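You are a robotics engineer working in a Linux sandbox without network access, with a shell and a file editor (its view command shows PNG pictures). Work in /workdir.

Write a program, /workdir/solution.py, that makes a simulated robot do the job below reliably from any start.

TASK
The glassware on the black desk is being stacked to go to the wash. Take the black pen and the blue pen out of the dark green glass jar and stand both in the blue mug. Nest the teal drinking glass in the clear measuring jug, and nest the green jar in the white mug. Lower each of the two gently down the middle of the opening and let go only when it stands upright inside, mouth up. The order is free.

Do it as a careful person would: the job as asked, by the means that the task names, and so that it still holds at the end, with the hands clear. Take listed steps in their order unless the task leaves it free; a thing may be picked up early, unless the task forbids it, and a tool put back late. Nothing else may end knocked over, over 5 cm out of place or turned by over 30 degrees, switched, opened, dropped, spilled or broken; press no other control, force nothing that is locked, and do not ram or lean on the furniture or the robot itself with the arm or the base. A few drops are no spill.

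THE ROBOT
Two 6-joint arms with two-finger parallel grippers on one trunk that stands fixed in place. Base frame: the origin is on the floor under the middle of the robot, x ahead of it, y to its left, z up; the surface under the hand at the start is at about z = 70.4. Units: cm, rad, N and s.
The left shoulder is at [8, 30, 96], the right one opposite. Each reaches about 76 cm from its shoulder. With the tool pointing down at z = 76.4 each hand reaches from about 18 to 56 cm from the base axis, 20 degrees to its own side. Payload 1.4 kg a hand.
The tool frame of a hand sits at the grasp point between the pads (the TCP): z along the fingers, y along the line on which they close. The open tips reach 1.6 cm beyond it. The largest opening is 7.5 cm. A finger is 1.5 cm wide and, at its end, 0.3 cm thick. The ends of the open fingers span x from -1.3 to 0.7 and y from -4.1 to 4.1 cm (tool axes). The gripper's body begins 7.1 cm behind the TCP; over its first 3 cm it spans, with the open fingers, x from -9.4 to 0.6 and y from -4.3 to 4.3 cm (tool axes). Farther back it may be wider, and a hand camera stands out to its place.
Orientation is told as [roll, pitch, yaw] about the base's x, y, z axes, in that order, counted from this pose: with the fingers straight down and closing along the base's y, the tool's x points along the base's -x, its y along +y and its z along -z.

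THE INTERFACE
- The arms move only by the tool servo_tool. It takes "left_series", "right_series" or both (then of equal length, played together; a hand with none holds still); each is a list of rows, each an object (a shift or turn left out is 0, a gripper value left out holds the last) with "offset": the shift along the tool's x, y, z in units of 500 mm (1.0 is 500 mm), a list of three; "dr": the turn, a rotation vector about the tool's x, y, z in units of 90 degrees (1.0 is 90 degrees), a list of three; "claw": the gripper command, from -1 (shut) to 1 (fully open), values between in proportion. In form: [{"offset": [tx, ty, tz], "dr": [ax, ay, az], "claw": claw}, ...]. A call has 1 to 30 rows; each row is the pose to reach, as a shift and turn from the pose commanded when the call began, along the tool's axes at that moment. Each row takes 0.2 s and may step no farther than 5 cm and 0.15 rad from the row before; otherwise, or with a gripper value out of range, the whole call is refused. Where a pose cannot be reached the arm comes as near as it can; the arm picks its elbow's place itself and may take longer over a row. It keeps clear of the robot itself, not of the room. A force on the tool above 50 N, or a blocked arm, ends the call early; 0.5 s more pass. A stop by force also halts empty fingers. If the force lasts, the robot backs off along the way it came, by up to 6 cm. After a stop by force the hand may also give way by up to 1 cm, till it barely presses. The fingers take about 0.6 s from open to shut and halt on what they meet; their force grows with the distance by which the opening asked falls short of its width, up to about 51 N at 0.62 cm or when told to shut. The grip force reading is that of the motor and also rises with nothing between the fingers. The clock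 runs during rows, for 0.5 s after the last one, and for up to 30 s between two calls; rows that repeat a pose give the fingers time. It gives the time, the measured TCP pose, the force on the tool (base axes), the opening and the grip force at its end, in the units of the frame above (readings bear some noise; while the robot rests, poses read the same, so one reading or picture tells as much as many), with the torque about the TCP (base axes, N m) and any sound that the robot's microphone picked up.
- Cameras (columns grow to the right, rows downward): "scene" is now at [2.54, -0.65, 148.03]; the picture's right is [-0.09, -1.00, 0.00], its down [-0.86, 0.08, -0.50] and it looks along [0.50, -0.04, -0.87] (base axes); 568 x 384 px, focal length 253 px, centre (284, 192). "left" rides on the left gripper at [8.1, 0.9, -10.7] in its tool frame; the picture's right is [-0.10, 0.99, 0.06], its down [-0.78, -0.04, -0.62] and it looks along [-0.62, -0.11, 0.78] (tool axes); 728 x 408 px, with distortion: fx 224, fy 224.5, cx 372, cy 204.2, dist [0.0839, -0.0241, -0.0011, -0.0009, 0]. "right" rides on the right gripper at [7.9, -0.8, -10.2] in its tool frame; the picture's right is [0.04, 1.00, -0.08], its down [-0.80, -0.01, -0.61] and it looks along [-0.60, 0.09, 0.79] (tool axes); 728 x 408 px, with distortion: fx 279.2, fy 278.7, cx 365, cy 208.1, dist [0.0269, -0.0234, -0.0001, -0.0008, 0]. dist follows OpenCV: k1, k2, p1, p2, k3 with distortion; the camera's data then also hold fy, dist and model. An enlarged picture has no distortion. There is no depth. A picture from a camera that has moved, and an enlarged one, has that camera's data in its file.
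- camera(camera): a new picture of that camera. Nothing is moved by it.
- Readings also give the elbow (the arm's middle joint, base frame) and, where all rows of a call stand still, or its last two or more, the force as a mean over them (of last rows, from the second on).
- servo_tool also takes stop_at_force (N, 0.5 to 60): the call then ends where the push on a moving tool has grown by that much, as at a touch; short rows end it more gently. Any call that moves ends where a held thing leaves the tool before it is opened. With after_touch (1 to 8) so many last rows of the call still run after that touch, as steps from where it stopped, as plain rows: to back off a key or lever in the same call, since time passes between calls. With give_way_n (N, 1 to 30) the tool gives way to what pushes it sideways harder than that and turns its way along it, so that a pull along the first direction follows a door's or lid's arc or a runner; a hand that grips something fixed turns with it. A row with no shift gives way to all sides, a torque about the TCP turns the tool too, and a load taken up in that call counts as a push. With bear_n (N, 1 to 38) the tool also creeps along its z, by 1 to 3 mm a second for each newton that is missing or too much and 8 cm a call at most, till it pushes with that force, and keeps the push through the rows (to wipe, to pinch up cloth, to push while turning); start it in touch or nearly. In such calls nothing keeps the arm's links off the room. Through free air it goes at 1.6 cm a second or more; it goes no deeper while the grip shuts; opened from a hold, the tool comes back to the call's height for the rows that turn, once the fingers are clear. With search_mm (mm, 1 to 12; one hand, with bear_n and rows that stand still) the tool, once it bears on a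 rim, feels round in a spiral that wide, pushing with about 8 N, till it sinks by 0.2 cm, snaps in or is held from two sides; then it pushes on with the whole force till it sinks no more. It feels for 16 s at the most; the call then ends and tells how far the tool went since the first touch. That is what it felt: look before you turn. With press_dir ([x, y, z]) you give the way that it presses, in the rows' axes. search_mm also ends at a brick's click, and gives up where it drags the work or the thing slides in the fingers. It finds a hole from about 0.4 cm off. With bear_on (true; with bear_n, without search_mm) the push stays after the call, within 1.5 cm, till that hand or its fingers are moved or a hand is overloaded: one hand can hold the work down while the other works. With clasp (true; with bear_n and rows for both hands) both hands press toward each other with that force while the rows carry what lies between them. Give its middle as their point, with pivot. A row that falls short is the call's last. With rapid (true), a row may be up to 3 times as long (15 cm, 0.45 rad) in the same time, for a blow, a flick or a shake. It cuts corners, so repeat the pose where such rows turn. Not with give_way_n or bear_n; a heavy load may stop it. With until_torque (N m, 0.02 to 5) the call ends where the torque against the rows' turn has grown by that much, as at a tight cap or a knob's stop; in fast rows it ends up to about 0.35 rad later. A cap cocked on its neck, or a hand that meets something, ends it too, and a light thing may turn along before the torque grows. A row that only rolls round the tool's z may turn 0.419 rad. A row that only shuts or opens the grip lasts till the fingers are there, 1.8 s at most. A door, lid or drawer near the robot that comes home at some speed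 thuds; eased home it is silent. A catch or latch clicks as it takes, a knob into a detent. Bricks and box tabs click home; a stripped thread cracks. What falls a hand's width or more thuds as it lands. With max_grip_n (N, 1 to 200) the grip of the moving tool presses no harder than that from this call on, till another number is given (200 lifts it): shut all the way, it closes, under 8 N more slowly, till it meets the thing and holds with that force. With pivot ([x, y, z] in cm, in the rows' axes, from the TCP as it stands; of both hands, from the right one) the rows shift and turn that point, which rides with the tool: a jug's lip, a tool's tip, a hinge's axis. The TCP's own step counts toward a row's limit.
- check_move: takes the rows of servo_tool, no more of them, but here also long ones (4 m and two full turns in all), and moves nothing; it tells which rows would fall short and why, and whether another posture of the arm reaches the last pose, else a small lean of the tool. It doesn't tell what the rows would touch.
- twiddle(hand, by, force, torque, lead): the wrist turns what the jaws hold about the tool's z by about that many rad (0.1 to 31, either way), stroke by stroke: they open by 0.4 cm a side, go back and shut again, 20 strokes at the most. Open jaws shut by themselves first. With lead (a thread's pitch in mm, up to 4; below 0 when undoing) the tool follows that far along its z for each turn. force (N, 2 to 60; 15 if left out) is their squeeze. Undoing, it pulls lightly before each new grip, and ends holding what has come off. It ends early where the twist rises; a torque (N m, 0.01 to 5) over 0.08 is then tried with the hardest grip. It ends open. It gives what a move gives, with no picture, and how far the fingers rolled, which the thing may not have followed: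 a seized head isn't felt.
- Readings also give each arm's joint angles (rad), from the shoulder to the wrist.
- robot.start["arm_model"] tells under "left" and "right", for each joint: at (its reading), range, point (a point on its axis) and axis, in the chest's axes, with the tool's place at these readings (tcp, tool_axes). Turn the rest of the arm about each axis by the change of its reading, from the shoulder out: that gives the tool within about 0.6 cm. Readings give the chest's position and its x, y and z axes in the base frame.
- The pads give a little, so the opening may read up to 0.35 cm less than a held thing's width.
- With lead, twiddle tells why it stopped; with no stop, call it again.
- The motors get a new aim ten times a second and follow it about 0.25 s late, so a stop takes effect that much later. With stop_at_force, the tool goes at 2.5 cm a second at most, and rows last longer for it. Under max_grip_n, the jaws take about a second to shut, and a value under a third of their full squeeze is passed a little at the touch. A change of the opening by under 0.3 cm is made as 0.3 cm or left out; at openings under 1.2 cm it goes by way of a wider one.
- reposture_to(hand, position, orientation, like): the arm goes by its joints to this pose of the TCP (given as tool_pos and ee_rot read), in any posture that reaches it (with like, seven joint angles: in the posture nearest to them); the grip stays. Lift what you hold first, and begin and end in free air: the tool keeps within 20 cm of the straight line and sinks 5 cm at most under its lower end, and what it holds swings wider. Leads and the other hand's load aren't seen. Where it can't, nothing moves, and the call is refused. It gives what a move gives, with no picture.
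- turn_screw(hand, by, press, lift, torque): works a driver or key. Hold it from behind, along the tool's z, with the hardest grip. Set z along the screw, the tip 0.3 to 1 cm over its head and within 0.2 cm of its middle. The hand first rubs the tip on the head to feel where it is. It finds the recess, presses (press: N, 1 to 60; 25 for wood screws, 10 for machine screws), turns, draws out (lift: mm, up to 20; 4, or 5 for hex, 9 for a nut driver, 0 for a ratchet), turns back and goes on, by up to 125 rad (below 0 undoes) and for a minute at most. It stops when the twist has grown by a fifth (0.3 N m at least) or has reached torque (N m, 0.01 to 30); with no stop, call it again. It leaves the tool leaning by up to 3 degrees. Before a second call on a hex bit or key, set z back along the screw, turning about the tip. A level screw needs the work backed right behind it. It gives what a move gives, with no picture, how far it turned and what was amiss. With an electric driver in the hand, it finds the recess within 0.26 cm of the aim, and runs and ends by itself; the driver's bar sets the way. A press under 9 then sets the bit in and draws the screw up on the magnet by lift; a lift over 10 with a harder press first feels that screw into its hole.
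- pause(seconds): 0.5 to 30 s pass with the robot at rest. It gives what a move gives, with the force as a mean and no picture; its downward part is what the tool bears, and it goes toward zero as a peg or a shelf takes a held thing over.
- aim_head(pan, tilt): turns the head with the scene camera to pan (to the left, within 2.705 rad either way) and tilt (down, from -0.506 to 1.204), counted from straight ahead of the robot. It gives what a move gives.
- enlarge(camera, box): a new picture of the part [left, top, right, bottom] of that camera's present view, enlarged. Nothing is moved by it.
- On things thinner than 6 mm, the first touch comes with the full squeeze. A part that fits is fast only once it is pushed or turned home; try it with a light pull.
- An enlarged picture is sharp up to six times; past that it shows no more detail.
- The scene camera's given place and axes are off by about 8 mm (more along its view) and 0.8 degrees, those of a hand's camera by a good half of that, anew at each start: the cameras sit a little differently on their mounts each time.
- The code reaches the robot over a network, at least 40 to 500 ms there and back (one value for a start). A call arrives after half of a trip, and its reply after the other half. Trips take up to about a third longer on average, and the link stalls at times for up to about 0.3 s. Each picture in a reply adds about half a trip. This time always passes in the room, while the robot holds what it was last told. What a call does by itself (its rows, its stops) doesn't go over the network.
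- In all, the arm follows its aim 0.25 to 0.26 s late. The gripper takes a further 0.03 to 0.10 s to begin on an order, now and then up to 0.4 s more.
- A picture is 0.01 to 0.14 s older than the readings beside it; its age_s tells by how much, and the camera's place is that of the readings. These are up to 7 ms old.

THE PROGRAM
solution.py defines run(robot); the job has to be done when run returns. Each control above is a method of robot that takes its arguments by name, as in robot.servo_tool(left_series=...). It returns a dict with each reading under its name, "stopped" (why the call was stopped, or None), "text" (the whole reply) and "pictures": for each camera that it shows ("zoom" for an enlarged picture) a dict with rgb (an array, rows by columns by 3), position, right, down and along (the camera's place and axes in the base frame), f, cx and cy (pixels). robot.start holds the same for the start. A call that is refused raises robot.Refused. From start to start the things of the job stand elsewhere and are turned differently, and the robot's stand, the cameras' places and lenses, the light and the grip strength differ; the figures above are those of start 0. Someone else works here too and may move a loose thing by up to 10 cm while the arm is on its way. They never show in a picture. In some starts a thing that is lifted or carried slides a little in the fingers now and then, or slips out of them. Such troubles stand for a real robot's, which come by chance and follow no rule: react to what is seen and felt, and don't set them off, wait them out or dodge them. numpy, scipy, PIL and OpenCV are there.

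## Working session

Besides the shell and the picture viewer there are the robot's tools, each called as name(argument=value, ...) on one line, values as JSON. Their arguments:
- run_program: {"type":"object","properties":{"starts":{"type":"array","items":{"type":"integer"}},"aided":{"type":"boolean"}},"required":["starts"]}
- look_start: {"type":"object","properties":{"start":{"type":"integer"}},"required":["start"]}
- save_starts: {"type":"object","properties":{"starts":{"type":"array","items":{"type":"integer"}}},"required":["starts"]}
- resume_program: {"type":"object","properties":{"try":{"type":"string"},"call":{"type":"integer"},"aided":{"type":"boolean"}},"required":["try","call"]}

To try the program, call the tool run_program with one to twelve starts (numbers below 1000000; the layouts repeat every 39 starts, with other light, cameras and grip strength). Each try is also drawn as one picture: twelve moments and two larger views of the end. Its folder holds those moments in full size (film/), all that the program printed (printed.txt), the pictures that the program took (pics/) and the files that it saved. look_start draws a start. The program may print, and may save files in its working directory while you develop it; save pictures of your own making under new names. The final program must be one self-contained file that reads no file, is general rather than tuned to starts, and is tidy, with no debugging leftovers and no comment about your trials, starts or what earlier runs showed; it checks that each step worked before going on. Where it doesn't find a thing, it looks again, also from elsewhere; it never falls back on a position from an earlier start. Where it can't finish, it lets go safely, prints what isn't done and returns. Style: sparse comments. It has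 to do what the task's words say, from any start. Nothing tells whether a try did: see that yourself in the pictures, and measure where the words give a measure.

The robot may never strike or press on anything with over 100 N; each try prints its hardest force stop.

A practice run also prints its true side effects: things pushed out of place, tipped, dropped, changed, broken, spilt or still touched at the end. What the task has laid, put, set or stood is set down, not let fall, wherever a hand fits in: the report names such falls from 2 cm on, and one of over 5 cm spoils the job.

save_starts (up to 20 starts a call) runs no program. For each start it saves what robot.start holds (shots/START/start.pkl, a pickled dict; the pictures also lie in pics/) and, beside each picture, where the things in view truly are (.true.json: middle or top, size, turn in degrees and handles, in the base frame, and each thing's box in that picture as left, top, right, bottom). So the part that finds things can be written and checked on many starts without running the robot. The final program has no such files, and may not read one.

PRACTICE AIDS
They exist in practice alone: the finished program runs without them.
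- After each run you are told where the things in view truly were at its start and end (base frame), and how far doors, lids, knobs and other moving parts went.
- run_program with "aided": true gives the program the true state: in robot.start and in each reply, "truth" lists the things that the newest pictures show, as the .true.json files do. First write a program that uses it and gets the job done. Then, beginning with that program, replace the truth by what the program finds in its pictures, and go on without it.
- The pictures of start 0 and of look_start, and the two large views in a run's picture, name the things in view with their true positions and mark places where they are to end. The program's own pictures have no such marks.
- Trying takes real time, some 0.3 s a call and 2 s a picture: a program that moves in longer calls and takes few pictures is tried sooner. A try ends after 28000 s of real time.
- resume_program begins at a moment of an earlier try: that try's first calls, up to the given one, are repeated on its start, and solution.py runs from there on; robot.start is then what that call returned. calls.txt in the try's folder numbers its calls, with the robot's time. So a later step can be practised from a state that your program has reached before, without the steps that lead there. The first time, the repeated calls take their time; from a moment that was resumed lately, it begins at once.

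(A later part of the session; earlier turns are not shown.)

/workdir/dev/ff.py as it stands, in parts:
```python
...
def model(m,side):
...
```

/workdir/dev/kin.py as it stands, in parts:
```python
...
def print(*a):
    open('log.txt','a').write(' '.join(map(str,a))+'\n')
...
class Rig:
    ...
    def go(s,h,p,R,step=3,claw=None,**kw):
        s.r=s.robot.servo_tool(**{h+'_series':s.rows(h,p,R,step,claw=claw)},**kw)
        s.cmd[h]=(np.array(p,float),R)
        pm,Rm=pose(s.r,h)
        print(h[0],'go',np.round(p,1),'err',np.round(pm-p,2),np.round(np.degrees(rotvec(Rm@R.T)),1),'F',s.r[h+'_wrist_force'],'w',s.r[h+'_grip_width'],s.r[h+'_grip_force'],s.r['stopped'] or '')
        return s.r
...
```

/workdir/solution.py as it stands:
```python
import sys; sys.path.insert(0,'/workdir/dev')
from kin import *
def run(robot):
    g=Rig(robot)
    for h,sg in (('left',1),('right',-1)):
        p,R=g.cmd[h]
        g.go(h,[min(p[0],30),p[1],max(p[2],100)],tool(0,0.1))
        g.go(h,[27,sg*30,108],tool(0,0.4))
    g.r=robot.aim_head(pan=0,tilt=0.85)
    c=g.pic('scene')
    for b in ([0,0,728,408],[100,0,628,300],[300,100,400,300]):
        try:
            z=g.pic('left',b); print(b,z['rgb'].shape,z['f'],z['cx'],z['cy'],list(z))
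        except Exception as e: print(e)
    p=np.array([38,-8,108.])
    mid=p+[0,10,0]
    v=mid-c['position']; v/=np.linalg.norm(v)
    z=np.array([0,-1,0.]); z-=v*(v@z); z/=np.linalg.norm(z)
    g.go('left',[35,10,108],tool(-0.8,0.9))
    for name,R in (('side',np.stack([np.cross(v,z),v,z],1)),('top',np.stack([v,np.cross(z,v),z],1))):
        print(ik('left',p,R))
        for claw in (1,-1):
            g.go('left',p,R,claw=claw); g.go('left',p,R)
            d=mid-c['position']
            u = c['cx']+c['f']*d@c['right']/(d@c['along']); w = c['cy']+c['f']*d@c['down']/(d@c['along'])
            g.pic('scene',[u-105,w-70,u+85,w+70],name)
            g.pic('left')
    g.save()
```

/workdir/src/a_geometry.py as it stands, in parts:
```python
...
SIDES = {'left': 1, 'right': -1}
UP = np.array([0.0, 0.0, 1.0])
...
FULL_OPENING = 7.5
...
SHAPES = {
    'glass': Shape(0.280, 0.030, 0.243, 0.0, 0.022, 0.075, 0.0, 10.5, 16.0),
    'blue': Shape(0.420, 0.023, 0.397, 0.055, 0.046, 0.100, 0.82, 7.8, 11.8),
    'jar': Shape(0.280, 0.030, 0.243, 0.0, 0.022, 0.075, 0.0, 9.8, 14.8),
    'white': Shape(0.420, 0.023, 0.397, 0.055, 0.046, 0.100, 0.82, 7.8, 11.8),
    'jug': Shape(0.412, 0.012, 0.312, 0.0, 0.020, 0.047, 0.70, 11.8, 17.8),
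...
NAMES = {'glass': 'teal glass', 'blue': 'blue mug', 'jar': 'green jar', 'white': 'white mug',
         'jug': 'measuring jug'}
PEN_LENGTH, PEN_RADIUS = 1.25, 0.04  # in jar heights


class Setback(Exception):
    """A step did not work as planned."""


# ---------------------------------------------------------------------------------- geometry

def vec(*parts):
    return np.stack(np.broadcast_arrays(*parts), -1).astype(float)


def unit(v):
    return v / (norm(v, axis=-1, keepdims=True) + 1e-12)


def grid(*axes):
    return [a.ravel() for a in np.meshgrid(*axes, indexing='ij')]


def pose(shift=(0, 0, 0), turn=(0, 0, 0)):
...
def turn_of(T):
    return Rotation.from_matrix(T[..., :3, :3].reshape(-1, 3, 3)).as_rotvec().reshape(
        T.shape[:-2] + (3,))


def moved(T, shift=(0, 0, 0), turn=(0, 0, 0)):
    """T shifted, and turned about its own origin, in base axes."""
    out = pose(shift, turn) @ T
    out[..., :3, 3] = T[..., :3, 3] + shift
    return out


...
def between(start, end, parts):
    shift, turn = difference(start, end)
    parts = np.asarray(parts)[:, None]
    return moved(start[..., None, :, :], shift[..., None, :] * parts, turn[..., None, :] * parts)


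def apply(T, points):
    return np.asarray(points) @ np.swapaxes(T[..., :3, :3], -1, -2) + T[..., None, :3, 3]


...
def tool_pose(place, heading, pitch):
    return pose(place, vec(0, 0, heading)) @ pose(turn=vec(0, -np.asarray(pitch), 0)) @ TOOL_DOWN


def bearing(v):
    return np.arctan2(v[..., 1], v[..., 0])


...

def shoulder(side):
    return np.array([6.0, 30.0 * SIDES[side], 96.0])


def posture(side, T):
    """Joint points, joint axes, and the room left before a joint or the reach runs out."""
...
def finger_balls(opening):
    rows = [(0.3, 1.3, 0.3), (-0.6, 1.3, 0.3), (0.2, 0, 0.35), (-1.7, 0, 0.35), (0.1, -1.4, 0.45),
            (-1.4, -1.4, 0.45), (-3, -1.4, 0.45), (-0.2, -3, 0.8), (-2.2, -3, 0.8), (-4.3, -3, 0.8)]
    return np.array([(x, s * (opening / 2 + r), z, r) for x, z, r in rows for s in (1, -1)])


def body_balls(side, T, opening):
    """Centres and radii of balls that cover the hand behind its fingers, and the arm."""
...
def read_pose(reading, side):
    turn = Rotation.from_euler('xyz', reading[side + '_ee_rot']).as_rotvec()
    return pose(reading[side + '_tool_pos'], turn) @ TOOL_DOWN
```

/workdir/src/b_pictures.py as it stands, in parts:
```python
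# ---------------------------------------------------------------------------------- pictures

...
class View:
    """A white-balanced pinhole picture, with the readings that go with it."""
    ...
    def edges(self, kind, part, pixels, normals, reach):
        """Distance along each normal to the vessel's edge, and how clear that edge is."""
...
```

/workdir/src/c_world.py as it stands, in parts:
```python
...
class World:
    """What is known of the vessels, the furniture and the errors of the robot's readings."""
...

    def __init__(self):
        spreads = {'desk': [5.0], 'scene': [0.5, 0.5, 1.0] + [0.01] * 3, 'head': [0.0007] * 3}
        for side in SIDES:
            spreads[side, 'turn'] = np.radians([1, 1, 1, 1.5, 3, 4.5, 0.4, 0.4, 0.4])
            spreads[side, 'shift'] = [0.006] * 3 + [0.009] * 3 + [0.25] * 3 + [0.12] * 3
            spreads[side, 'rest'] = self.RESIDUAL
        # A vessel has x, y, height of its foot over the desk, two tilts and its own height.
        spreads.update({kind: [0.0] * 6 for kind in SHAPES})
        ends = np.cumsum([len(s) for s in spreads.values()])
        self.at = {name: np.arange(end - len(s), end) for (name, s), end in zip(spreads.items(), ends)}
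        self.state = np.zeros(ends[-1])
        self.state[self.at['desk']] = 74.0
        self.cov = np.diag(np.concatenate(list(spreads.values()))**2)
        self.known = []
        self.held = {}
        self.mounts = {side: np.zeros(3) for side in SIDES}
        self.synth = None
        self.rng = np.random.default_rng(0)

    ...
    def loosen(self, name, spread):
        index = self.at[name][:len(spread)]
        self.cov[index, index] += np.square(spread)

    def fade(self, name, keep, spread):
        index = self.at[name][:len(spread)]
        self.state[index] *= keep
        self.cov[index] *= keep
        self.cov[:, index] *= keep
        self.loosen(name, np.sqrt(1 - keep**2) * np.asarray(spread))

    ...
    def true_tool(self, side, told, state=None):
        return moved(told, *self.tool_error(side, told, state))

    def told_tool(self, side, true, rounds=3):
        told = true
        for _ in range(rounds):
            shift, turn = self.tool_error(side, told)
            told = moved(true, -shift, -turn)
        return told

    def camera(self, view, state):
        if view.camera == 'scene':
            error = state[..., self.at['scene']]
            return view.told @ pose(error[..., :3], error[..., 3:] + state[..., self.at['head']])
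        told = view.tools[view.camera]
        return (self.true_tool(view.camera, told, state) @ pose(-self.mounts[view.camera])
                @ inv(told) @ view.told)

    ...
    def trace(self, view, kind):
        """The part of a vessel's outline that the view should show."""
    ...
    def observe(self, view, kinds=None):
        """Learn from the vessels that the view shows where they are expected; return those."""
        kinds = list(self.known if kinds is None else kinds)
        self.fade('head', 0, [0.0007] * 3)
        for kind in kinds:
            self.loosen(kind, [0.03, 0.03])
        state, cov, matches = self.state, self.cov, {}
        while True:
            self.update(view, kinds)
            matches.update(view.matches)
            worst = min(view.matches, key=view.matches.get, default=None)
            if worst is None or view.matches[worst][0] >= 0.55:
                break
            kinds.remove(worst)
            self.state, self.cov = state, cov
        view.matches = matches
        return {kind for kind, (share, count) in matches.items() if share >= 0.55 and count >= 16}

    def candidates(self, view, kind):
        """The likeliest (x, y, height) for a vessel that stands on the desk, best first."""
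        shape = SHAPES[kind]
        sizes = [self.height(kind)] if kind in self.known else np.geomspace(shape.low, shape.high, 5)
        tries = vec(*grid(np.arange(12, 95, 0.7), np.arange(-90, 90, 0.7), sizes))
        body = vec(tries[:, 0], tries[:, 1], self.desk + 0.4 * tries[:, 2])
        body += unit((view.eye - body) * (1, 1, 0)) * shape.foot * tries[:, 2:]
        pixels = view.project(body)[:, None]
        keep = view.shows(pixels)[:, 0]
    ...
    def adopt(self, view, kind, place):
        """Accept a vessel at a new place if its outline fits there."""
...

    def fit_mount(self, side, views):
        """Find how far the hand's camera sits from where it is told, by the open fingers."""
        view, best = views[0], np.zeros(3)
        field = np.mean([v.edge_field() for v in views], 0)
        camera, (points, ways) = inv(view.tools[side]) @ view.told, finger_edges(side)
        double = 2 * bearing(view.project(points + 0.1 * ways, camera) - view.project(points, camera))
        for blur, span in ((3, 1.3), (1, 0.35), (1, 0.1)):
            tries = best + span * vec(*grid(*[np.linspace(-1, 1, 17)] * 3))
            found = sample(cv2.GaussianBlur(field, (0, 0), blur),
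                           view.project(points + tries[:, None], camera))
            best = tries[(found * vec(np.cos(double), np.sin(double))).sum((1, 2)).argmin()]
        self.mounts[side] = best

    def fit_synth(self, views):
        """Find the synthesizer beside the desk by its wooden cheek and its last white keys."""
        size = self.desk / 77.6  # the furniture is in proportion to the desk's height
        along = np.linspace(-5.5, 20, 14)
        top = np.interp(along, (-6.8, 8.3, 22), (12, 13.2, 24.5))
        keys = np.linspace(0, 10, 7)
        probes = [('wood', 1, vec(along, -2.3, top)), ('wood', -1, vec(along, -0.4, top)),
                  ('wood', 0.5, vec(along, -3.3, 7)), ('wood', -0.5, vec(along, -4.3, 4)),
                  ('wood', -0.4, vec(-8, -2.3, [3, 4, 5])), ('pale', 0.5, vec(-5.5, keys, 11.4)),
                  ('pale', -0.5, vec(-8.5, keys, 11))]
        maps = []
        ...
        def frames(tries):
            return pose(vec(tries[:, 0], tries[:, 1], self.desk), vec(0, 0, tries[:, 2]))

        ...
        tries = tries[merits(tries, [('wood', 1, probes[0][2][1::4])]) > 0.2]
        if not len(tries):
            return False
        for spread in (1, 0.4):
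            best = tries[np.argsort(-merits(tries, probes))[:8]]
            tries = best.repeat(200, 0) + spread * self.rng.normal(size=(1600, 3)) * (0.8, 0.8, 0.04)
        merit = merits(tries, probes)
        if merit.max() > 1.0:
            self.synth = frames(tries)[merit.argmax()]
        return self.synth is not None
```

```bash
cd /workdir; cat > src/d_plan.py <<'E'
# ---------------------------------------------------------------------------------- planning

IMPOSSIBLE = 200.0


def corner_gap(*outside):
    """Distance to a convex body, given how far outside each of its faces a point is."""
    outside = np.array(outside)
    return norm(outside.clip(0), axis=0) + outside.max(0).clip(max=0)


class Planner:
    """Rates tool poses for one arm by reach and clearance, and finds ways between them."""

    def __init__(self, world, side, other_tool, opening, load=None):
        self.world, self.side, self.opening, self.load = world, side, opening, load
        self.other_arm = np.vstack([body_balls(other(side), other_tool, FULL_OPENING)[0][[6, 11, 17, 20, 22]],
                                    other_tool[:3, 3]])

    def gaps(self, centres, radii, spare=()):
        world, gaps = self.world, []
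        x, y, z = np.moveaxis(centres, -1, 0)
        for kind in world.known:
            if kind in spare or kind in world.held:
                continue
            shape, foot, height = SHAPES[kind], world.foot(kind), world.height(kind)
            away, over = np.hypot(x - foot[0], y - foot[1]), z - foot[2]
            gaps.append(corner_gap(away - shape.mouth * height - (kind == 'jug'), over - height))
            if shape.handle:  # it may be on any side, so its ring is avoided but not forbidden
                gaps.append(np.maximum(corner_gap(away - shape.handle * height, over - 0.87 * height) + 1,
                                       radii + 0.2))
            if kind in world.with_pens:
                gaps.append(corner_gap(away - shape.mouth * height - 1, over - 1.33 * world.height('jar')))
        gaps.append(corner_gap(x - 15, abs(y) - 40, z - 90.5))
        if world.synth is not None:
            size = world.desk / SYNTH_DESK
            x, y, z = np.moveaxis(apply(inv(world.synth), centres), -1, 0) / size
            gaps += [size * gap for gap in (
                corner_gap(-8.5 - x, -3.6 - y, z - 14), corner_gap(14 - x, -3.6 - y),
                corner_gap(5 - x, -3.6 - y, 0.77 * (z - 14) - 0.64 * (x - 5)),
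                world.depth / size - x, corner_gap(-x, y + 88, z - 30))]
        return (np.min(gaps, 0) - radii).min(-1)

    def cost(self, tools, spare=()):
        """The fingers and the load may come as near as they like to the spared vessels."""
        told = self.world.told_tool(self.side, tools, 1)
        room = np.minimum(posture(self.side, tools)[2], posture(self.side, told)[2])
        cost = 12 * (1 - room / 0.2).clip(0)**2 + IMPOSSIBLE * (room < 0)
        centres, radii = body_balls(self.side, tools, self.opening)
        gap = np.min([self.gaps(centres, radii), (centres[..., 2] - radii).min(-1) - self.world.desk - 4,
                      norm(centres[..., ::2, None, :] - self.other_arm, axis=-1).min((-1, -2)) - 10], 0)
        ends = finger_balls(self.opening)
        ends = ends if self.load is None else np.vstack([ends, self.load])
        gap = np.minimum(gap, self.gaps(apply(tools, ends[:, :3]), ends[:, 3], spare))
        return cost + 20 * (1 - gap / 3.5).clip(0)**2 + IMPOSSIBLE * (gap < 0)

    def route(self, start, goal, spare=()):
        """Two poses on the way and the goal. The spared vessels count only away from the ends."""
        ends, parts, rng = np.array([start, goal]), np.arange(1, 8) / 7, self.world.rng
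        inward = unit((shoulder(self.side) - ends[:, :3, 3]) * (1, 1, 0))
        aside = np.cross(UP, inward)
        floor = self.cost(ends, spare)
        # Each via pose: part of the way toward the other end, up, inward, aside, pitch.
        centre, spread = np.array([[0.15, 4, 2, 0, 0.05]] * 2), np.array([0.2, 6, 6, 5, 0.15])
        for shrink in (1, 0.5, 0.25):
            tries = centre + shrink * spread * rng.normal(size=(90, 2, 5))
            tries[0], tries[1] = centre, (0.33, 0, 0, 0, 0)
            vias = [moved(between(ends[i], ends[1 - i], t[:, 0].clip(0, 0.5)),
                          t[:, [1]].clip(0) * UP + t[:, [2]] * inward[i] + t[:, [3]] * aside[i],
                          t[:, [4]] * aside[i]) for i, t in enumerate(tries.swapaxes(0, 1))]
            legs = list(zip([start + 0 * vias[0]] + vias, vias + [goal + 0 * vias[0]]))
            path = np.concatenate([between(a, b, parts) for a, b in legs], 1)
            near = norm(path[:, :, None, :3, 3] - ends[:, :3, 3], axis=-1) < 2.5
            cost = (self.cost(path) - (near * floor).max(-1)).clip(0)
            if spare:
                cost[near.any(-1)] = (self.cost(path[near.any(-1)], spare) - floor.max()).clip(0)
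            total = cost.mean(1) + 0.5 * cost.max(1) + sum(
                0.1 * norm(shift, axis=-1) + 1.5 * norm(turn, axis=-1)
                for shift, turn in (difference(a, b) for a, b in legs))
            best = total.argmin()
            centre = tries[best]
        if cost[best].max() > IMPOSSIBLE:
            raise Setback('no clear way for the %s arm' % self.side)
        return [vias[0][best], vias[1][best], goal]

    def viewpoint(self, target, distance, heading, pitch):
        """A pose near this heading and pitch from which the hand's camera sees target."""
        turns, pitches, ranges = grid(np.arange(-1.2, 1.21, 0.15), np.arange(0, 1.3, 0.15),
                                      distance * np.array([1, 1.2, 1.5, 2, 2.6]))
        tools = tool_pose(target, heading + turns, pitches) @ pose(
            vec(0.37 * ranges - 8.2, 0, 10.5 - 0.93 * ranges))
        cost = (2 * self.cost(tools) + 8 * abs(turns) + 5 * abs(pitches - pitch)
                + 8 * ranges / distance)
        if cost.min() > IMPOSSIBLE:
            raise Setback('no viewpoint for the %s hand' % self.side)
        return tools[cost.argmin()]


E
cat > src/e_rig.py <<'E'
# ---------------------------------------------------------------------------- moving, looking

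def rest_pose(side, swing=0.25):
    swing = swing * SIDES[side]
    return tool_pose(shoulder(side) + (21 * np.cos(swing), 21 * np.sin(swing), 10), swing, 0.3)


class Rig:
    """Moves the tools to true poses and takes pictures for the world model."""

    def __init__(self, robot):
        self.robot, self.reading, self.world = robot, robot.start, World()
        self.lenses = robot.start['pictures']
        self.command = self.tools
        self.asked = {side: FULL_OPENING for side in SIDES}
        self.loads = {side: None for side in SIDES}
        self.resting = {side: False for side in SIDES}
        first = {name: View(name, picture, self.reading) for name, picture in self.lenses.items()}
        self.brackets = {side: inv(self.tools[side]) @ first[side].told for side in SIDES}
        self.head = first['scene']

    @property
    def tools(self):
        return {side: read_pose(self.reading, side) for side in SIDES}

    def tool(self, side):
        return self.world.true_tool(side, read_pose(self.reading, side))

    def opening(self, side):
        return self.reading[side + '_grip_width']

    def planner(self, side, opening=None):
        return Planner(self.world, side, self.tool(other(side)),
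                       self.opening(side) if opening is None else opening, self.loads[side])

    def send(self, side, commands, **options):
        for first in range(0, len(commands), 30):
            chunk = commands[first:first + 30]
            steps = inv(self.command[side]) @ chunk
            rows = [{'offset': (step[:3, 3] / 50).tolist(), 'dr': (turn / (np.pi / 2)).tolist(),
                     'claw': float(2 * self.asked[side] / FULL_OPENING - 1)}
                    for step, turn in zip(steps, turn_of(steps))]
            self.reading = self.robot.servo_tool(**{side + '_series': rows}, **options)
            self.command[side], self.resting[side] = chunk[-1], False
            if self.reading['stopped']:
                self.command[side] = read_pose(self.reading, side)
                raise Stopped(self.reading['stopped'])

    def follow(self, side, goals, pace=2.5, **options):
        """Go through true poses, easing in and out; pace is the longest step of a row."""
        knots = [self.command[side]] + [self.world.told_tool(side, goal) for goal in goals]
        lengths = [max(norm(shift) / pace, norm(turn) / 0.045 / pace, 1e-6)
                   for shift, turn in map(difference, knots, knots[1:])]
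        marks = np.r_[0, np.cumsum(lengths)]
        count = int(marks[-1]) + 4
        speeds = np.minimum(np.minimum(np.arange(count) + 1, count - np.arange(count)), 4)
        places = np.interp(np.cumsum(speeds) / speeds.sum() * marks[-1], marks, np.arange(len(marks)))
        legs = np.minimum(places.astype(int), len(goals) - 1)
        self.send(side, np.array([between(knots[i], knots[i + 1], [place - i])[0]
                                  for i, place in zip(legs, places)]), **options)

    def nudge(self, side, goal, gain=1.0, pace=0.6, **options):
        """Move the command by what the tool lacks to goal, so that sag and friction cancel."""
        shift, turn = difference(self.tool(side), goal)
        count = int(max(norm(shift) / pace, norm(turn) / 0.04)) + 1
        start = self.command[side]
        self.send(side, between(start, moved(start, gain * shift, gain * turn),
                                np.arange(1, count + 1) / count), **options)

    def settle(self, side, goal, within=0.1):
        for _ in range(5):
            shift, turn = difference(self.tool(side), goal)
            if norm(shift) < within and norm(turn) < 0.08 * within:
                break
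            if norm(difference(self.tools[side], self.command[side])[0]) > 2.5:
                raise Stopped('the %s hand is held back' % side)
            self.nudge(side, goal, 0.85)

    def travel(self, side, goal, spare=()):
        way = self.planner(side, max(self.opening(side), self.asked[side])).route(
            self.tool(side), goal, spare)
        self.follow(side, way, 3.0 if self.loads[side] is None else 2.0)

    def grip(self, side, opening, **options):
        self.asked[side] = min(opening, FULL_OPENING)
        self.send(side, np.array([self.command[side]] * 4), **options)

    def rest(self, side):
        if not self.resting[side]:
            self.travel(side, rest_pose(side))
            self.grip(side, FULL_OPENING)
            self.resting[side] = True

    def aim(self, pan, tilt):
        self.reading = self.robot.aim_head(pan=float(pan), tilt=float(min(tilt, 1.2)))
        self.head = View('scene', self.robot.camera(camera='scene')['pictures']['scene'], self.reading)
        self.world.place(self.head)
        return self.head

    def look(self, camera, around=None, margin=0.0):
        """A new view; given points, enlarged to them and margin (cm) around them."""
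        lens = self.lenses[camera]
        size = np.array(lens['rgb'].shape[1::-1], float)
        low, high = 0 * size, size
        if around is not None:
            eye = (self.world.camera(self.head, self.world.state) if camera == 'scene' else
                   self.tool(camera) @ pose(-self.world.mounts[camera]) @ self.brackets[camera])
            local = apply(inv(eye), np.reshape(around, (-1, 3)))
            rays = np.vstack([(local[:, :2] + s * margin) / local[:, 2:].clip(1) for s in (1, -1)])
            rays *= 1 + lens.get('dist', [0])[0] * (rays**2).sum(1, keepdims=True).clip(0, 1)
            pixels = np.clip(lens['f'] * rays + (lens['cx'], lens['cy']), 0, size)
            half = size * np.clip((np.ptp(pixels, axis=0) / size).max(), 1 / 5.5, 1) / 2
            middle = np.clip((pixels.min(0) + pixels.max(0)) / 2, half, size - half)
            low, high = middle - half, middle + half
        reply = self.robot.enlarge(camera=camera, box=np.r_[low, high].round().tolist())
        view = View(camera, reply['pictures']['zoom'], self.reading)
        self.world.place(view)
        return view

    def search(self, view, kind):
        """Look for a vessel anywhere on the desk in a view that is still current."""
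        world = self.world
        world.place(view)
        for x, y, height in world.candidates(view, kind)[:3]:
            near = view if view.camera != 'scene' else self.look(
                'scene', (x, y, world.desk + height / 2), 0.6 * height + 3)
            if world.adopt(near, kind, (x, y, height)):
                return True
        return False

    def face_work(self):
        way = np.mean([self.world.middle(kind) for kind in self.world.known], 0) - self.head.eye
        return self.aim(bearing(way) + 0.1, np.arctan2(-way[2], norm(way[:2])) - 0.05)

    def survey(self):
        """Find the vessels and the synthesizer, and calibrate both hands on the vessels."""
        world, views = self.world, []

        def search_all(view):
            for kind in SHAPES:
                if kind not in world.known and (world.known or kind not in ('white', 'jug')):
                    self.search(view, kind)
            views.append(view)

        for side in SIDES:
            x, y, z = self.tool(side)[:3, 3]
            self.follow(side, [tool_pose((x, y, max(z, 101)), 0, 0.4), rest_pose(side)], 3.0)
        for swing in (0.25, -0.6, 0.7):
            for pan in (0, 0.8, -0.8):
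                if len(world.known) < len(SHAPES):
                    search_all(self.aim(pan, 0.95))
            if world.known:
                search_all(self.face_work())
                middle = np.mean([world.foot(kind) for kind in world.known], 0)
                for side in sorted(SIDES, key=lambda s: norm(middle - shoulder(s))):
                    taken = self.glance(side, middle)
                    for view in taken:
                        world.observe(view)
                    for view in taken:
                        search_all(view)
                for view in views:
                    world.place(view)
                if len(world.known) == len(SHAPES) and world.fit_synth(views):
                    return
            for side in SIDES:
                self.follow(side, [rest_pose(side, swing)], 3.0)
        raise Setback('could not find: ' + ', '.join(
            [NAMES[kind] for kind in SHAPES if kind not in world.known] or ['the synthesizer']))

    def glance(self, side, target):
        """Hand views toward target from poses close to the robot."""
        views = []
        for swing, turn, pitch in ((0, 0.45, 0.35), (-0.3, -0.45, 0.45), (-0.6, 0.1, 0.3)):
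            place = rest_pose(side, swing)[:3, 3]
            heading = np.clip(bearing(target - place) + turn, swing * SIDES[side] - 1.4,
                              swing * SIDES[side] + 1.4)
            self.follow(side, [tool_pose(place + (3, 0, 0), heading, pitch)], 3.0)
            views.append(self.look(side))
        self.follow(side, [rest_pose(side)], 3.0)
        self.world.fit_mount(side, views + [self.look(side)])
        self.resting[side] = True
        return views[::-1]


E
python3 - <<'E'
import re
def sub(f,a,b):
    s=open(f).read(); assert a in s,(f,a); open(f,'w').write(s.replace(a,b))
sub('src/a_geometry.py','''    """A step did not work as planned."""
''','''    """A step did not work as planned."""


class Stopped(Setback):
    """A move ended early."""
''')
sub('src/a_geometry.py',"def shoulder(side):","def other(side):\n    return 'left' if side == 'right' else 'right'\n\n\ndef shoulder(side):")
sub('src/a_geometry.py',"# in jar heights\n","# in jar heights\nSYNTH_DESK = 77.6  # the synthesizer's measures hold for this desk height and scale with it\n")
sub('src/c_world.py',"self.desk / 77.6  # the furniture is in proportion to the desk's height","self.desk / SYNTH_DESK")
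sub('src/c_world.py',"        self.synth = None\n","        self.with_pens = {'jar'}\n        self.synth = self.depth = self.last_tools = None\n")
sub('src/c_world.py',"            self.synth = frames(tries)[merit.argmax()]\n","            self.synth = frames(tries)[merit.argmax()]\n            self.depth = max(apply(inv(self.synth), feet)[:, 0].max() + 7, 26 * size)\n")
sub('src/c_world.py',"""        for kind in kinds:
            self.loosen(kind, [0.03, 0.03])
""","""        for side in SIDES:
            shift, turn = difference((self.last_tools or view.tools)[side], view.tools[side])
            self.fade((side, 'rest'), np.exp(-norm(shift) / 15 - norm(turn) / 0.6), self.RESIDUAL)
        self.last_tools = view.tools
        for kind in kinds:
            self.loosen(kind, [0.03, 0.03])
""")
E
cat > src/g_job.py <<'E'
def run(robot):
    rig = Rig(robot)
    rig.survey()
    w = rig.world
    for side, kind in (('left', 'blue'), ('right', 'jug')):
        for t in (-0.4, 0.4):
            try:
                goal = rig.planner(side).viewpoint(w.middle(kind), 32, bearing(w.middle(kind) - shoulder(side)) + t, 0.4)
                rig.travel(side, goal)
                rig.settle(side, goal)
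                w.observe(rig.look(side))
            except Setback as e:
                print(e)
        rig.rest(side)
E
cat > dev/hook.py <<'E'
"""Development wrapper: logs the program's steps and saves annotated views."""
import sys,time,pickle,traceback,numpy as np,cv2,os,copy
sys.path.insert(0,'/workdir/dev')
import core as C
np.set_printoptions(precision=2,suppress=True,linewidth=200)
LOG=[]; N=[0]; CALLS=[]; RIG=[]
def log(*a): LOG.append(' '.join(map(str,a))); open('log.txt','a').write(LOG[-1]+'\n')
def draw(w,v):
    im=np.clip(255*(v.image[...,::-1]/255)**.7,0,255).astype(np.uint8).copy()
    im[v.covered>.5]//=np.array([1,1,2],np.uint8)
    for k in v.frames:
        t=w.trace(v,k)
        if len(t.part):
            d,c=v.edges(k,t.part,t.pixels,t.normals,5)
            for u,g in zip(t.pixels,(c>0)&(abs(d)<1.3*np.hypot(.8,.07*t.scale))): cv2.circle(im,tuple((u+.5).astype(int)),1,(0,255,0) if g else (0,0,255),-1)
    return im
def wrap(cls,name,after):
    if not hasattr(cls,name): return
    f=getattr(cls,name)
    def g(*a,**k):
        t=time.process_time(); r=f(*a,**k); after(r,time.process_time()-t,*a,**k); return r
    setattr(cls,name,g)
def vinit(r,t,v,*a): v.id=len(CALLS)
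wrap(C.View,'__init__',vinit)
def obs(r,t,w,v,kinds=None):
    os.makedirs('v',exist_ok=True); cv2.imwrite(f'v/{v.id:03d}.jpg',draw(w,v))
    log(f'  obs #{v.id}',v.camera,f'f{v.focal:.0f}',' '.join(f'{k}:{s:.2f}/{n}' for k,(s,n) in v.matches.items()),f'desk {w.desk:.2f}',*([np.round(w.state[w.at[v.camera,'rest']]/w.RESIDUAL,1)] if v.camera!='scene' else []),f'{t:.1f}s')
wrap(C.World,'observe',obs)
wrap(C.World,'candidates',lambda r,t,w,v,k:log(f'  cand #{v.id}',k,np.round(r,1).tolist()[:3],f'{t:.1f}s'))
wrap(C.World,'adopt',lambda r,t,w,v,k,p:log('  adopt',k,r))
wrap(C.World,'fit_mount',lambda r,t,w,s,v:log('  mount',s,w.mounts[s]))
def state(w): return ' '.join(f'{k}{np.r_[w.foot(k),w.height(k)]}' for k in w.known)
def syn(r,t,w,v):
    log('SYNTH',r and (w.synth[:3,3],C.turn_of(w.synth)[2].round(2)),f'{t:.1f}s',state(w))
wrap(C.World,'fit_synth',syn)
wrap(C.Planner,'route',lambda r,t,p,a,b,*x,**k:log('  route',p.side,a[:3,3].round(0),*[x[:3,3].round(0) for x in r],'head %.2f pitch %.2f'%(C.bearing(b[:3,1])-np.pi/2,np.arccos(-b[2,2])),f'{t:.1f}s'))
wrap(C.Rig,'settle',lambda r,t,g,s,goal,*a:log(f'  settled #{len(CALLS)}',s,C.difference(g.tool(s),goal)[0],np.degrees(C.difference(g.tool(s),goal)[1]).round(1),'F',g.reading[s+'_wrist_force']))
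wrap(C.Rig,'grip',lambda r,t,g,s,o,**k:log(f'  grip #{len(CALLS)}',s,round(o,2),'->',g.opening(s),g.reading[s+'_grip_force']))
wrap(C.Rig,'__init__',lambda r,t,g,*a:RIG.append(g))
C.print=lambda *a:log(f'>> #{len(CALLS)}',*a); C.log=lambda *a:log(f' . #{len(CALLS)}',*a)
if os.path.exists('/workdir/dev/hook2.py'): exec(open('/workdir/dev/hook2.py').read())
class Proxy:
    def __init__(s,r): s.r=r; s.start=r.start; s.Refused=r.Refused
    def __getattr__(s,n):
        def f(**k):
            r=getattr(s.r,n)(**k); c=dict(r); c['pictures']={a:dict(p,rgb=cv2.imencode('.png',p['rgb'])[1]) for a,p in r.get('pictures',{}).items()}; CALLS.append((n,k,c))
            if r.get('stopped'): log(f'!! #{len(CALLS)} stopped',r['stopped'])
            for l in r['text'].split('\n'):
                if 'sound' in l or 'heard' in l: log(f'!! #{len(CALLS)}',l)
            return r
        return f
def run(robot):
    t=time.time()
    try: C.run(Proxy(robot))
    except Exception: log(traceback.format_exc()); print(traceback.format_exc()[-600:])
    if RIG: log('END',state(RIG[0].world),f'real {time.time()-t:.0f}s')
    print('\n'.join(l[:150] for l in LOG if l[:2] in('>>','!!'))[-700:])
    pickle.dump((robot.start,CALLS),open('calls.pkl','wb'))
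E
cat > build.sh <<'E'
#!/bin/sh
cd /workdir; cat src/*.py > dev/core.py; python3 -c "import ast;ast.parse(open('dev/core.py').read())"
if [ "$1" = final ]; then grep -v '^ *log(' dev/core.py > solution.py; else printf "import sys; sys.path.insert(0,'/workdir/dev')\nfrom hook import run\n" > solution.py; fi
E
chmod +x build.sh; sh build.sh; df -h /workdir | tail -1
```

```text
/dev/vda        252G  1.6G   80G   2% /
```

run_program(starts=[0,16])

```text
start 0: the program ran to its end; ended at 82 s after 51 calls; force stops 0; side effects: none; picture: runs/006_start0/film.png
truly, at the start (base frame, cm): pen middle [70.6, 7.0, 78.2], turned -122.0 degrees; mug middle [57.8, -3.1, 74.8], turned 86.0 degrees; pen middle [71.9, 4.3, 78.2], turned 84.0 degrees; drinking glass middle [41.3, -34.5, 77.0], turned 40.0 degrees; measuring jug middle [40.8, -15.0, 77.8], turned 60.0 degrees; pen jar middle [71.0, 5.8, 75.9], turned 83.0 degrees; mug middle [45.2, 10.2, 74.8], turned 10.0 degrees; synthesizer high e key middle [50.0, 29.8, 80.2], turned to -0.0 degrees (shut 0.0, open 4.0); synthesizer high f key middle [49.8, 27.6, 80.2], turned to -0.0 degrees (shut 0.0, open 4.0); synthesizer high d key middle [50.2, 32.1, 80.2], turned to -0.0 degrees (shut 0.0, open 4.0); synthesizer high g key middle [49.5, 25.3, 80.2], turned to -0.0 degrees (shut 0.0, open 4.0); synthesizer high c key middle [50.4, 34.3, 80.2], turned to -0.0 degrees (shut 0.0, open 4.0); synthesizer high a key middle [49.3, 23.1, 80.2], turned to -0.0 degrees (shut 0.0, open 4.0); synthesizer mid b key middle [50.7, 36.6, 80.2], turned to -0.0 degrees (shut 0.0, open 4.0); synthesizer high b key middle [49.1, 20.8, 80.2], turned to -0.0 degrees (shut 0.0, open 4.0); synthesizer high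 d sharp key middle [54.2, 30.5, 81.1], turned to -0.0 degrees (shut 0.0, open 4.0)
truly, at the end (base frame, cm): pen middle [70.6, 7.0, 78.2], turned -122.0 degrees; mug middle [57.8, -3.1, 74.8], turned 86.0 degrees; pen middle [71.9, 4.3, 78.2], turned 84.0 degrees; drinking glass middle [41.3, -34.5, 77.0], turned 40.0 degrees; measuring jug middle [40.8, -15.0, 77.8], turned 60.0 degrees; pen jar middle [71.0, 5.8, 75.9], turned 83.0 degrees; mug middle [45.2, 10.2, 74.8], turned 10.0 degrees; synthesizer high d key middle [50.2, 32.1, 80.2], turned to -0.0 degrees (shut 0.0, open 4.0); synthesizer high c key middle [50.4, 34.3, 80.2], turned to -0.0 degrees (shut 0.0, open 4.0); synthesizer high e key middle [50.0, 29.8, 80.2], turned to -0.0 degrees (shut 0.0, open 4.0); synthesizer mid b key middle [50.7, 36.6, 80.2], turned to -0.0 degrees (shut 0.0, open 4.0); synthesizer high f key middle [49.8, 27.6, 80.2], turned to -0.0 degrees (shut 0.0, open 4.0); synthesizer mid a key middle [50.9, 38.8, 80.2], turned to -0.0 degrees (shut 0.0, open 4.0); synthesizer high g key middle [49.5, 25.3, 80.2], turned to -0.0 degrees (shut 0.0, open 4.0); synthesizer mid g key middle [51.1, 41.1, 80.2], turned to -0.0 degrees (shut 0.0, open 4.0); synthesizer high a key middle [49.3, 23.1, 80.2], turned to -0.0 degrees (shut 0.0, open 4.0)
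truly, parts that move: synthesizer high e key turns from 0 (shut) to 4 (open) degrees: -0 at the start, -0 to -0 on the way, -0 at the end; synthesizer high f key turns from 0 (shut) to 4 (open) degrees: -0 at the start, -0 to -0 on the way, -0 at the end; synthesizer high d key turns from 0 (shut) to 4 (open) degrees: -0 at the start, -0 to -0 on the way, -0 at the end; synthesizer high g key turns from 0 (shut) to 4 (open) degrees: -0 at the start, -0 to -0 on the way, -0 at the end; synthesizer high c key turns from 0 (shut) to 4 (open) degrees: -0 at the start, -0 to -0 on the way, -0 at the end; synthesizer high a key turns from 0 (shut) to 4 (open) degrees: -0 at the start, -0 to -0 on the way, -0 at the end; synthesizer mid b key turns from 0 (shut) to 4 (open) degrees: -0 at the start, -0 to -0 on the way, -0 at the end; synthesizer high b key turns from 0 (shut) to 4 (open) degrees: -0 at the start, -0 to -0 on the way, -0 at the end

start 16: the program ran to its end; ended at 40 s after 28 calls; force stops 0; side effects: none; picture: runs/006_start16/film.png
truly, at the start (base frame, cm): pen middle [45.2, 67.2, 86.7], turned 1.0 degrees; mug middle [46.5, 54.1, 83.0], turned 36.0 degrees; pen middle [43.3, 70.6, 86.7], turned -36.0 degrees; drinking glass middle [65.1, 34.8, 85.5], turned -132.0 degrees; measuring jug middle [54.8, 25.9, 86.3], turned 147.0 degrees; pen jar middle [43.9, 68.7, 84.3], turned 21.0 degrees; mug middle [31.4, 50.8, 83.0], turned 139.0 degrees; synthesizer high b key middle [23.0, 63.2, 89.2], turned to -0.0 degrees (shut 0.0, open 4.0); synthesizer high a key middle [21.1, 64.8, 89.2], turned to -0.0 degrees (shut 0.0, open 4.0); synthesizer high g key middle [19.2, 66.5, 89.2], turned to -0.0 degrees (shut 0.0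, open 4.0); synthesizer high f key middle [17.3, 68.1, 89.2], turned to -0.0 degrees (shut 0.0, open 4.0); synthesizer high a sharp key middle [25.0, 67.5, 90.2], turned to -0.0 degrees (shut 0.0, open 4.0); synthesizer high e key middle [15.4, 69.8, 89.2], turned to -0.0 degrees (shut 0.0, open 4.0); synthesizer high g sharp key middle [23.1, 69.1, 90.2], turned to -0.0 degrees (shut 0.0, open 4.0); synthesizer high f sharp key middle [21.2, 70.7, 90.2], turned to -0.0 degrees (shut 0.0, open 4.0); synthesizer high d key middle [13.5, 71.4, 89.2], turned to -0.0 degrees (shut 0.0, open 4.0)
truly, at the end (base frame, cm): mug middle [46.5, 54.1, 83.0], turned 36.0 degrees; drinking glass middle [65.1, 34.8, 85.5], turned -132.0 degrees; measuring jug middle [54.8, 25.9, 86.3], turned 147.0 degrees; mug middle [31.4, 50.8, 83.0], turned 139.0 degrees; synthesizer high b key middle [23.0, 63.2, 89.2], turned to -0.0 degrees (shut 0.0, open 4.0); synthesizer high a key middle [21.1, 64.8, 89.2], turned to -0.0 degrees (shut 0.0, open 4.0); synthesizer high g key middle [19.2, 66.5, 89.2], turned to -0.0 degrees (shut 0.0, open 4.0); synthesizer high a sharp key middle [25.0, 67.5, 90.2], turned to -0.0 degrees (shut 0.0, open 4.0); synthesizer high f key middle [17.3, 68.1, 89.2], turned to -0.0 degrees (shut 0.0, open 4.0); synthesizer high g sharp key middle [23.1, 69.1, 90.2], turned to -0.0 degrees (shut 0.0, open 4.0); synthesizer high f sharp key middle [21.2, 70.7, 90.2], turned to -0.0 degrees (shut 0.0, open 4.0); synthesizer high e key middle [15.4, 69.8, 89.2], turned to -0.0 degrees (shut 0.0, open 4.0); synthesizer high d key middle [13.5, 71.4, 89.2], turned to -0.0 degrees (shut 0.0, open 4.0); synthesizer volume knob middle [28.6, 74.6, 94.4], turned to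 0.0 degrees (shut 0.0, open 270.0); synthesizer high d sharp key middle [17.4, 74.0, 90.2], turned to -0.0 degrees (shut 0.0, open 4.0); synthesizer high c key middle [11.6, 73.0, 89.2], turned to -0.0 degrees (shut 0.0, open 4.0)
truly, parts that move: synthesizer high b key turns from 0 (shut) to 4 (open) degrees: -0 at the start, -0 to -0 on the way, -0 at the end; synthesizer high a key turns from 0 (shut) to 4 (open) degrees: -0 at the start, -0 to -0 on the way, -0 at the end; synthesizer high g key turns from 0 (shut) to 4 (open) degrees: -0 at the start, -0 to -0 on the way, -0 at the end; synthesizer high f key turns from 0 (shut) to 4 (open) degrees: -0 at the start, -0 to -0 on the way, -0 at the end; synthesizer high a sharp key turns from 0 (shut) to 4 (open) degrees: -0 at the start, -0 to -0 on the way, -0 at the end; synthesizer high e key turns from 0 (shut) to 4 (open) degrees: -0 at the start, -0 to -0 on the way, -0 at the end; synthesizer high g sharp key turns from 0 (shut) to 4 (open) degrees: -0 at the start, -0 to -0 on the way, -0 at the end; synthesizer high f sharp key turns from 0 (shut) to 4 (open) degrees: -0 at the start, -0 to -0 on the way, -0 at the end
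Traceback (most recent call last):
  File "/workdir/dev/hook.py", line 54, in run
    try: C.run(Proxy(robot))
         ~~~~~^^^^^^^^^^^^^^
  File "/workdir/dev/core.py", line 932, in run
    rig.survey()
    ~~~~~~~~~~^^
  File "/workdir/dev/core.py", line 912, in survey
    raise Setback('could not find: ' + ', '.join(
core.Setback: could not find: teal glass, blue mug, green jar, white mug, measuring jug
```

```bash
cd /workdir; cat runs/006_start0/log.txt runs/006_start16/log.txt | cut -c1-260
```

```text
  cand #4 glass [[39.8, -32.6, 12.5]] 0.0s
  obs #5 scene f1387 glass:0.98/48 desk 74.15 0.1s
  adopt glass True
  cand #4 blue [[55.0, -4.0, 8.7]] 0.1s
  obs #6 scene f1387 blue:0.77/56 desk 74.23 0.1s
  adopt blue True
  cand #4 jar [[66.9, 6.2, 10.8]] 0.0s
  obs #7 scene f1387 blue:0.65/40 jar:0.71/48 desk 74.26 0.1s
  adopt jar True
  cand #4 white [[40.9, 9.8, 8.9], [79.5, -12.9, 8.8], [87.5, -59.2, 7.4]] 0.2s
  obs #8 scene f1381 blue:0.90/21 white:0.88/56 desk 74.48 0.1s
  adopt white True
  cand #4 jug [[80.1, -15.1, 14.7], [37.9, -15.2, 14.4], [89.8, -3.4, 13.2]] 0.4s
  obs #9 scene f1387 jar:0.75/12 jug:0.29/48 desk 74.48 0.1s
  adopt jug False
  obs #10 scene f1227 glass:1.00/29 blue:0.89/28 jug:0.62/48 desk 74.58 0.1s
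  adopt jug True
  mount right [-0.24 -0.18  0.02]
  obs #18 right f245 glass:0.88/48 blue:0.62/40 jar:0.76/38 white:0.82/50 jug:0.73/48 desk 70.93 [-0.2  0.2 -0.1 -0.  -0.   0. ] 0.1s
  obs #16 right f245 glass:0.88/48 blue:0.67/36 jar:0.80/15 white:0.80/56 jug:0.77/48 desk 70.62 [-0.2  0.4  0.   0.6  0.2  0.3] 0.1s
  obs #14 right f245 glass:0.96/27 blue:0.85/20 white:0.84/51 jug:0.77/48 desk 70.65 [-0.2  0.  -0.3  0.1 -0.  -0. ] 0.1s
  mount left [-0.19 -0.19  0.73]
  obs #26 left f221 glass:1.00/10 blue:0.71/56 jar:0.91/11 white:0.86/56 jug:0.74/34 desk 70.81 [-0.1  0.  -0.2 -0.1  0.   0. ] 0.1s
  obs #24 left f221 glass:0.56/48 blue:0.64/56 jar:0.58/48 white:0.82/56 jug:0.90/48 desk 70.69 [-0.5  0.1  0.1 -0.3 -0.1  0.1] 0.1s
  obs #22 left f221 glass:0.65/48 blue:0.71/49 jar:0.58/48 white:0.84/56 jug:0.76/42 desk 70.71 [ 0.1 -0.1 -0.  -0.4 -0.3  0.4] 0.1s
SYNTH (array([48.95, 20.7 , 70.71]), np.float64(-0.08)) 0.3s glass[ 41.28 -34.06  70.71  13.45] blue[57.5  -4.27 70.71  8.88] jar[70.38  6.29 70.71 11.38] white[43.15 10.33 70.71  8.95] jug[ 39.75 -15.9   70.71  14.98]
  route left [ 26.  35. 106.] [ 25.  34. 105.] [49.  7. 91.] [51.  5. 91.] head -0.99 pitch 0.45 0.1s
  settled #31 left [ 0.05 -0.02 -0.03] [0.2 0.1 0. ] F [-2.8, 2.2, -0.1]
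  obs #32 left f221 glass:0.38/37 blue:0.64/56 jar:0.75/48 jug:0.60/43 desk 70.42 [-0.2  0.8  0.1  0.8 -0.1 -0.1] 0.1s
  route left [51.  6. 91.] [44. -2. 91.] [46. -2. 91.] [46. -2. 91.] head -0.19 pitch 0.45 0.1s
  settled #35 left [ 0.05 -0.04 -0.03] [-0.1  0.2 -0.1] F [-4.2, 5.7, -1.7]
  obs #36 left f221 glass:0.63/43 blue:0.80/56 jar:0.85/27 white:0.92/12 jug:0.46/24 desk 70.31 [-0.2  0.6 -0.1  0.9 -0.3 -0.4] 0.2s
  route left [46. -2. 91.] [38.  3. 98.] [ 27.  34. 106.] [ 26.  35. 106.] head 0.25 pitch 0.30 0.1s
  grip #38 left 7.5 -> 7.5 0.0
  route right [ 26. -35. 106.] [ 26. -36. 108.] [ 29. -18.  94.] [ 28. -16.  94.] head -0.01 pitch 0.45 0.1s
  settled #42 right [-0.08 -0.01 -0.02] [ 0.   0.2 -0.2] F [2.6, 2.0, 1.4]
  obs #43 right f245 glass:0.90/48 blue:0.64/22 white:0.79/56 jug:0.73/45 desk 70.33 [ 0.1  0.1 -0.  -0.4 -0.1 -0. ] 0.1s
  route right [ 28. -16.  94.] [ 31. -24.  94.] [ 32. -24.  94.] [ 32. -24.  94.] head 0.79 pitch 0.45 0.1s
  settled #48 right [-0.02  0.02 -0.04] [ 0.1 -0.1 -0. ] F [0.4, -0.1, -1.0]
  obs #49 right f245 glass:0.89/27 blue:0.85/20 jar:0.63/27 white:0.90/20 jug:0.78/45 desk 70.33 [ 0.   0.1 -0.  -0.2  0.5 -0.1] 0.1s
  route right [ 32. -24.  94.] [ 30. -24.  95.] [ 27. -37. 105.] [ 26. -35. 106.] head -0.25 pitch 0.30 0.1s
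  grip #51 right 7.5 -> 7.5 0.0
END glass[ 41.29 -34.37  70.33  13.54] blue[57.81 -4.39 70.33  8.95] jar[70.75  6.19 70.33 11.46] white[43.37 10.33 70.33  9.02] jug[ 39.85 -16.04  70.33  15.07] real 97s
  cand #4 glass [] 0.0s
  cand #4 blue [] 0.0s
  cand #4 jar [] 0.0s
  cand #6 glass [[70.0, 38.6, 14.7]] 0.0s
  obs #7 scene f1571 glass:0.48/48 desk 74.00 0.1s
  adopt glass False
  cand #6 blue [] 0.0s
  cand #6 jar [] 0.0s
  cand #9 glass [] 0.0s
  cand #9 blue [] 0.0s
  cand #9 jar [] 0.0s
  cand #13 glass [] 0.0s
  cand #13 blue [] 0.0s
  cand #13 jar [] 0.0s
  cand #15 glass [[69.9, 38.6, 14.8]] 0.0s
  obs #16 scene f1564 glass:0.48/48 desk 74.00 0.1s
  adopt glass False
  cand #15 blue [] 0.0s
  cand #15 jar [] 0.0s
  cand #18 glass [] 0.0s
  cand #18 blue [] 0.0s
  cand #18 jar [] 0.0s
  cand #22 glass [] 0.0s
  cand #22 blue [] 0.0s
  cand #22 jar [] 0.0s
  cand #24 glass [] 0.0s
  cand #24 blue [] 0.0s
  cand #24 jar [] 0.0s
  cand #26 glass [] 0.0s
  cand #26 blue [] 0.0s
  cand #26 jar [] 0.0s
Traceback (most recent call last):
  File "/workdir/dev/hook.py", line 54, in run
    try: C.run(Proxy(robot))
         ~~~~~^^^^^^^^^^^^^^
  File "/workdir/dev/core.py", line 932, in run
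    rig.survey()
    ~~~~~~~~~~^^
  File "/workdir/dev/core.py", line 912, in survey
    raise Setback('could not find: ' + ', '.join(
core.Setback: could not find: teal glass, blue mug, green jar, white mug, measuring jug

END  real 43s
```

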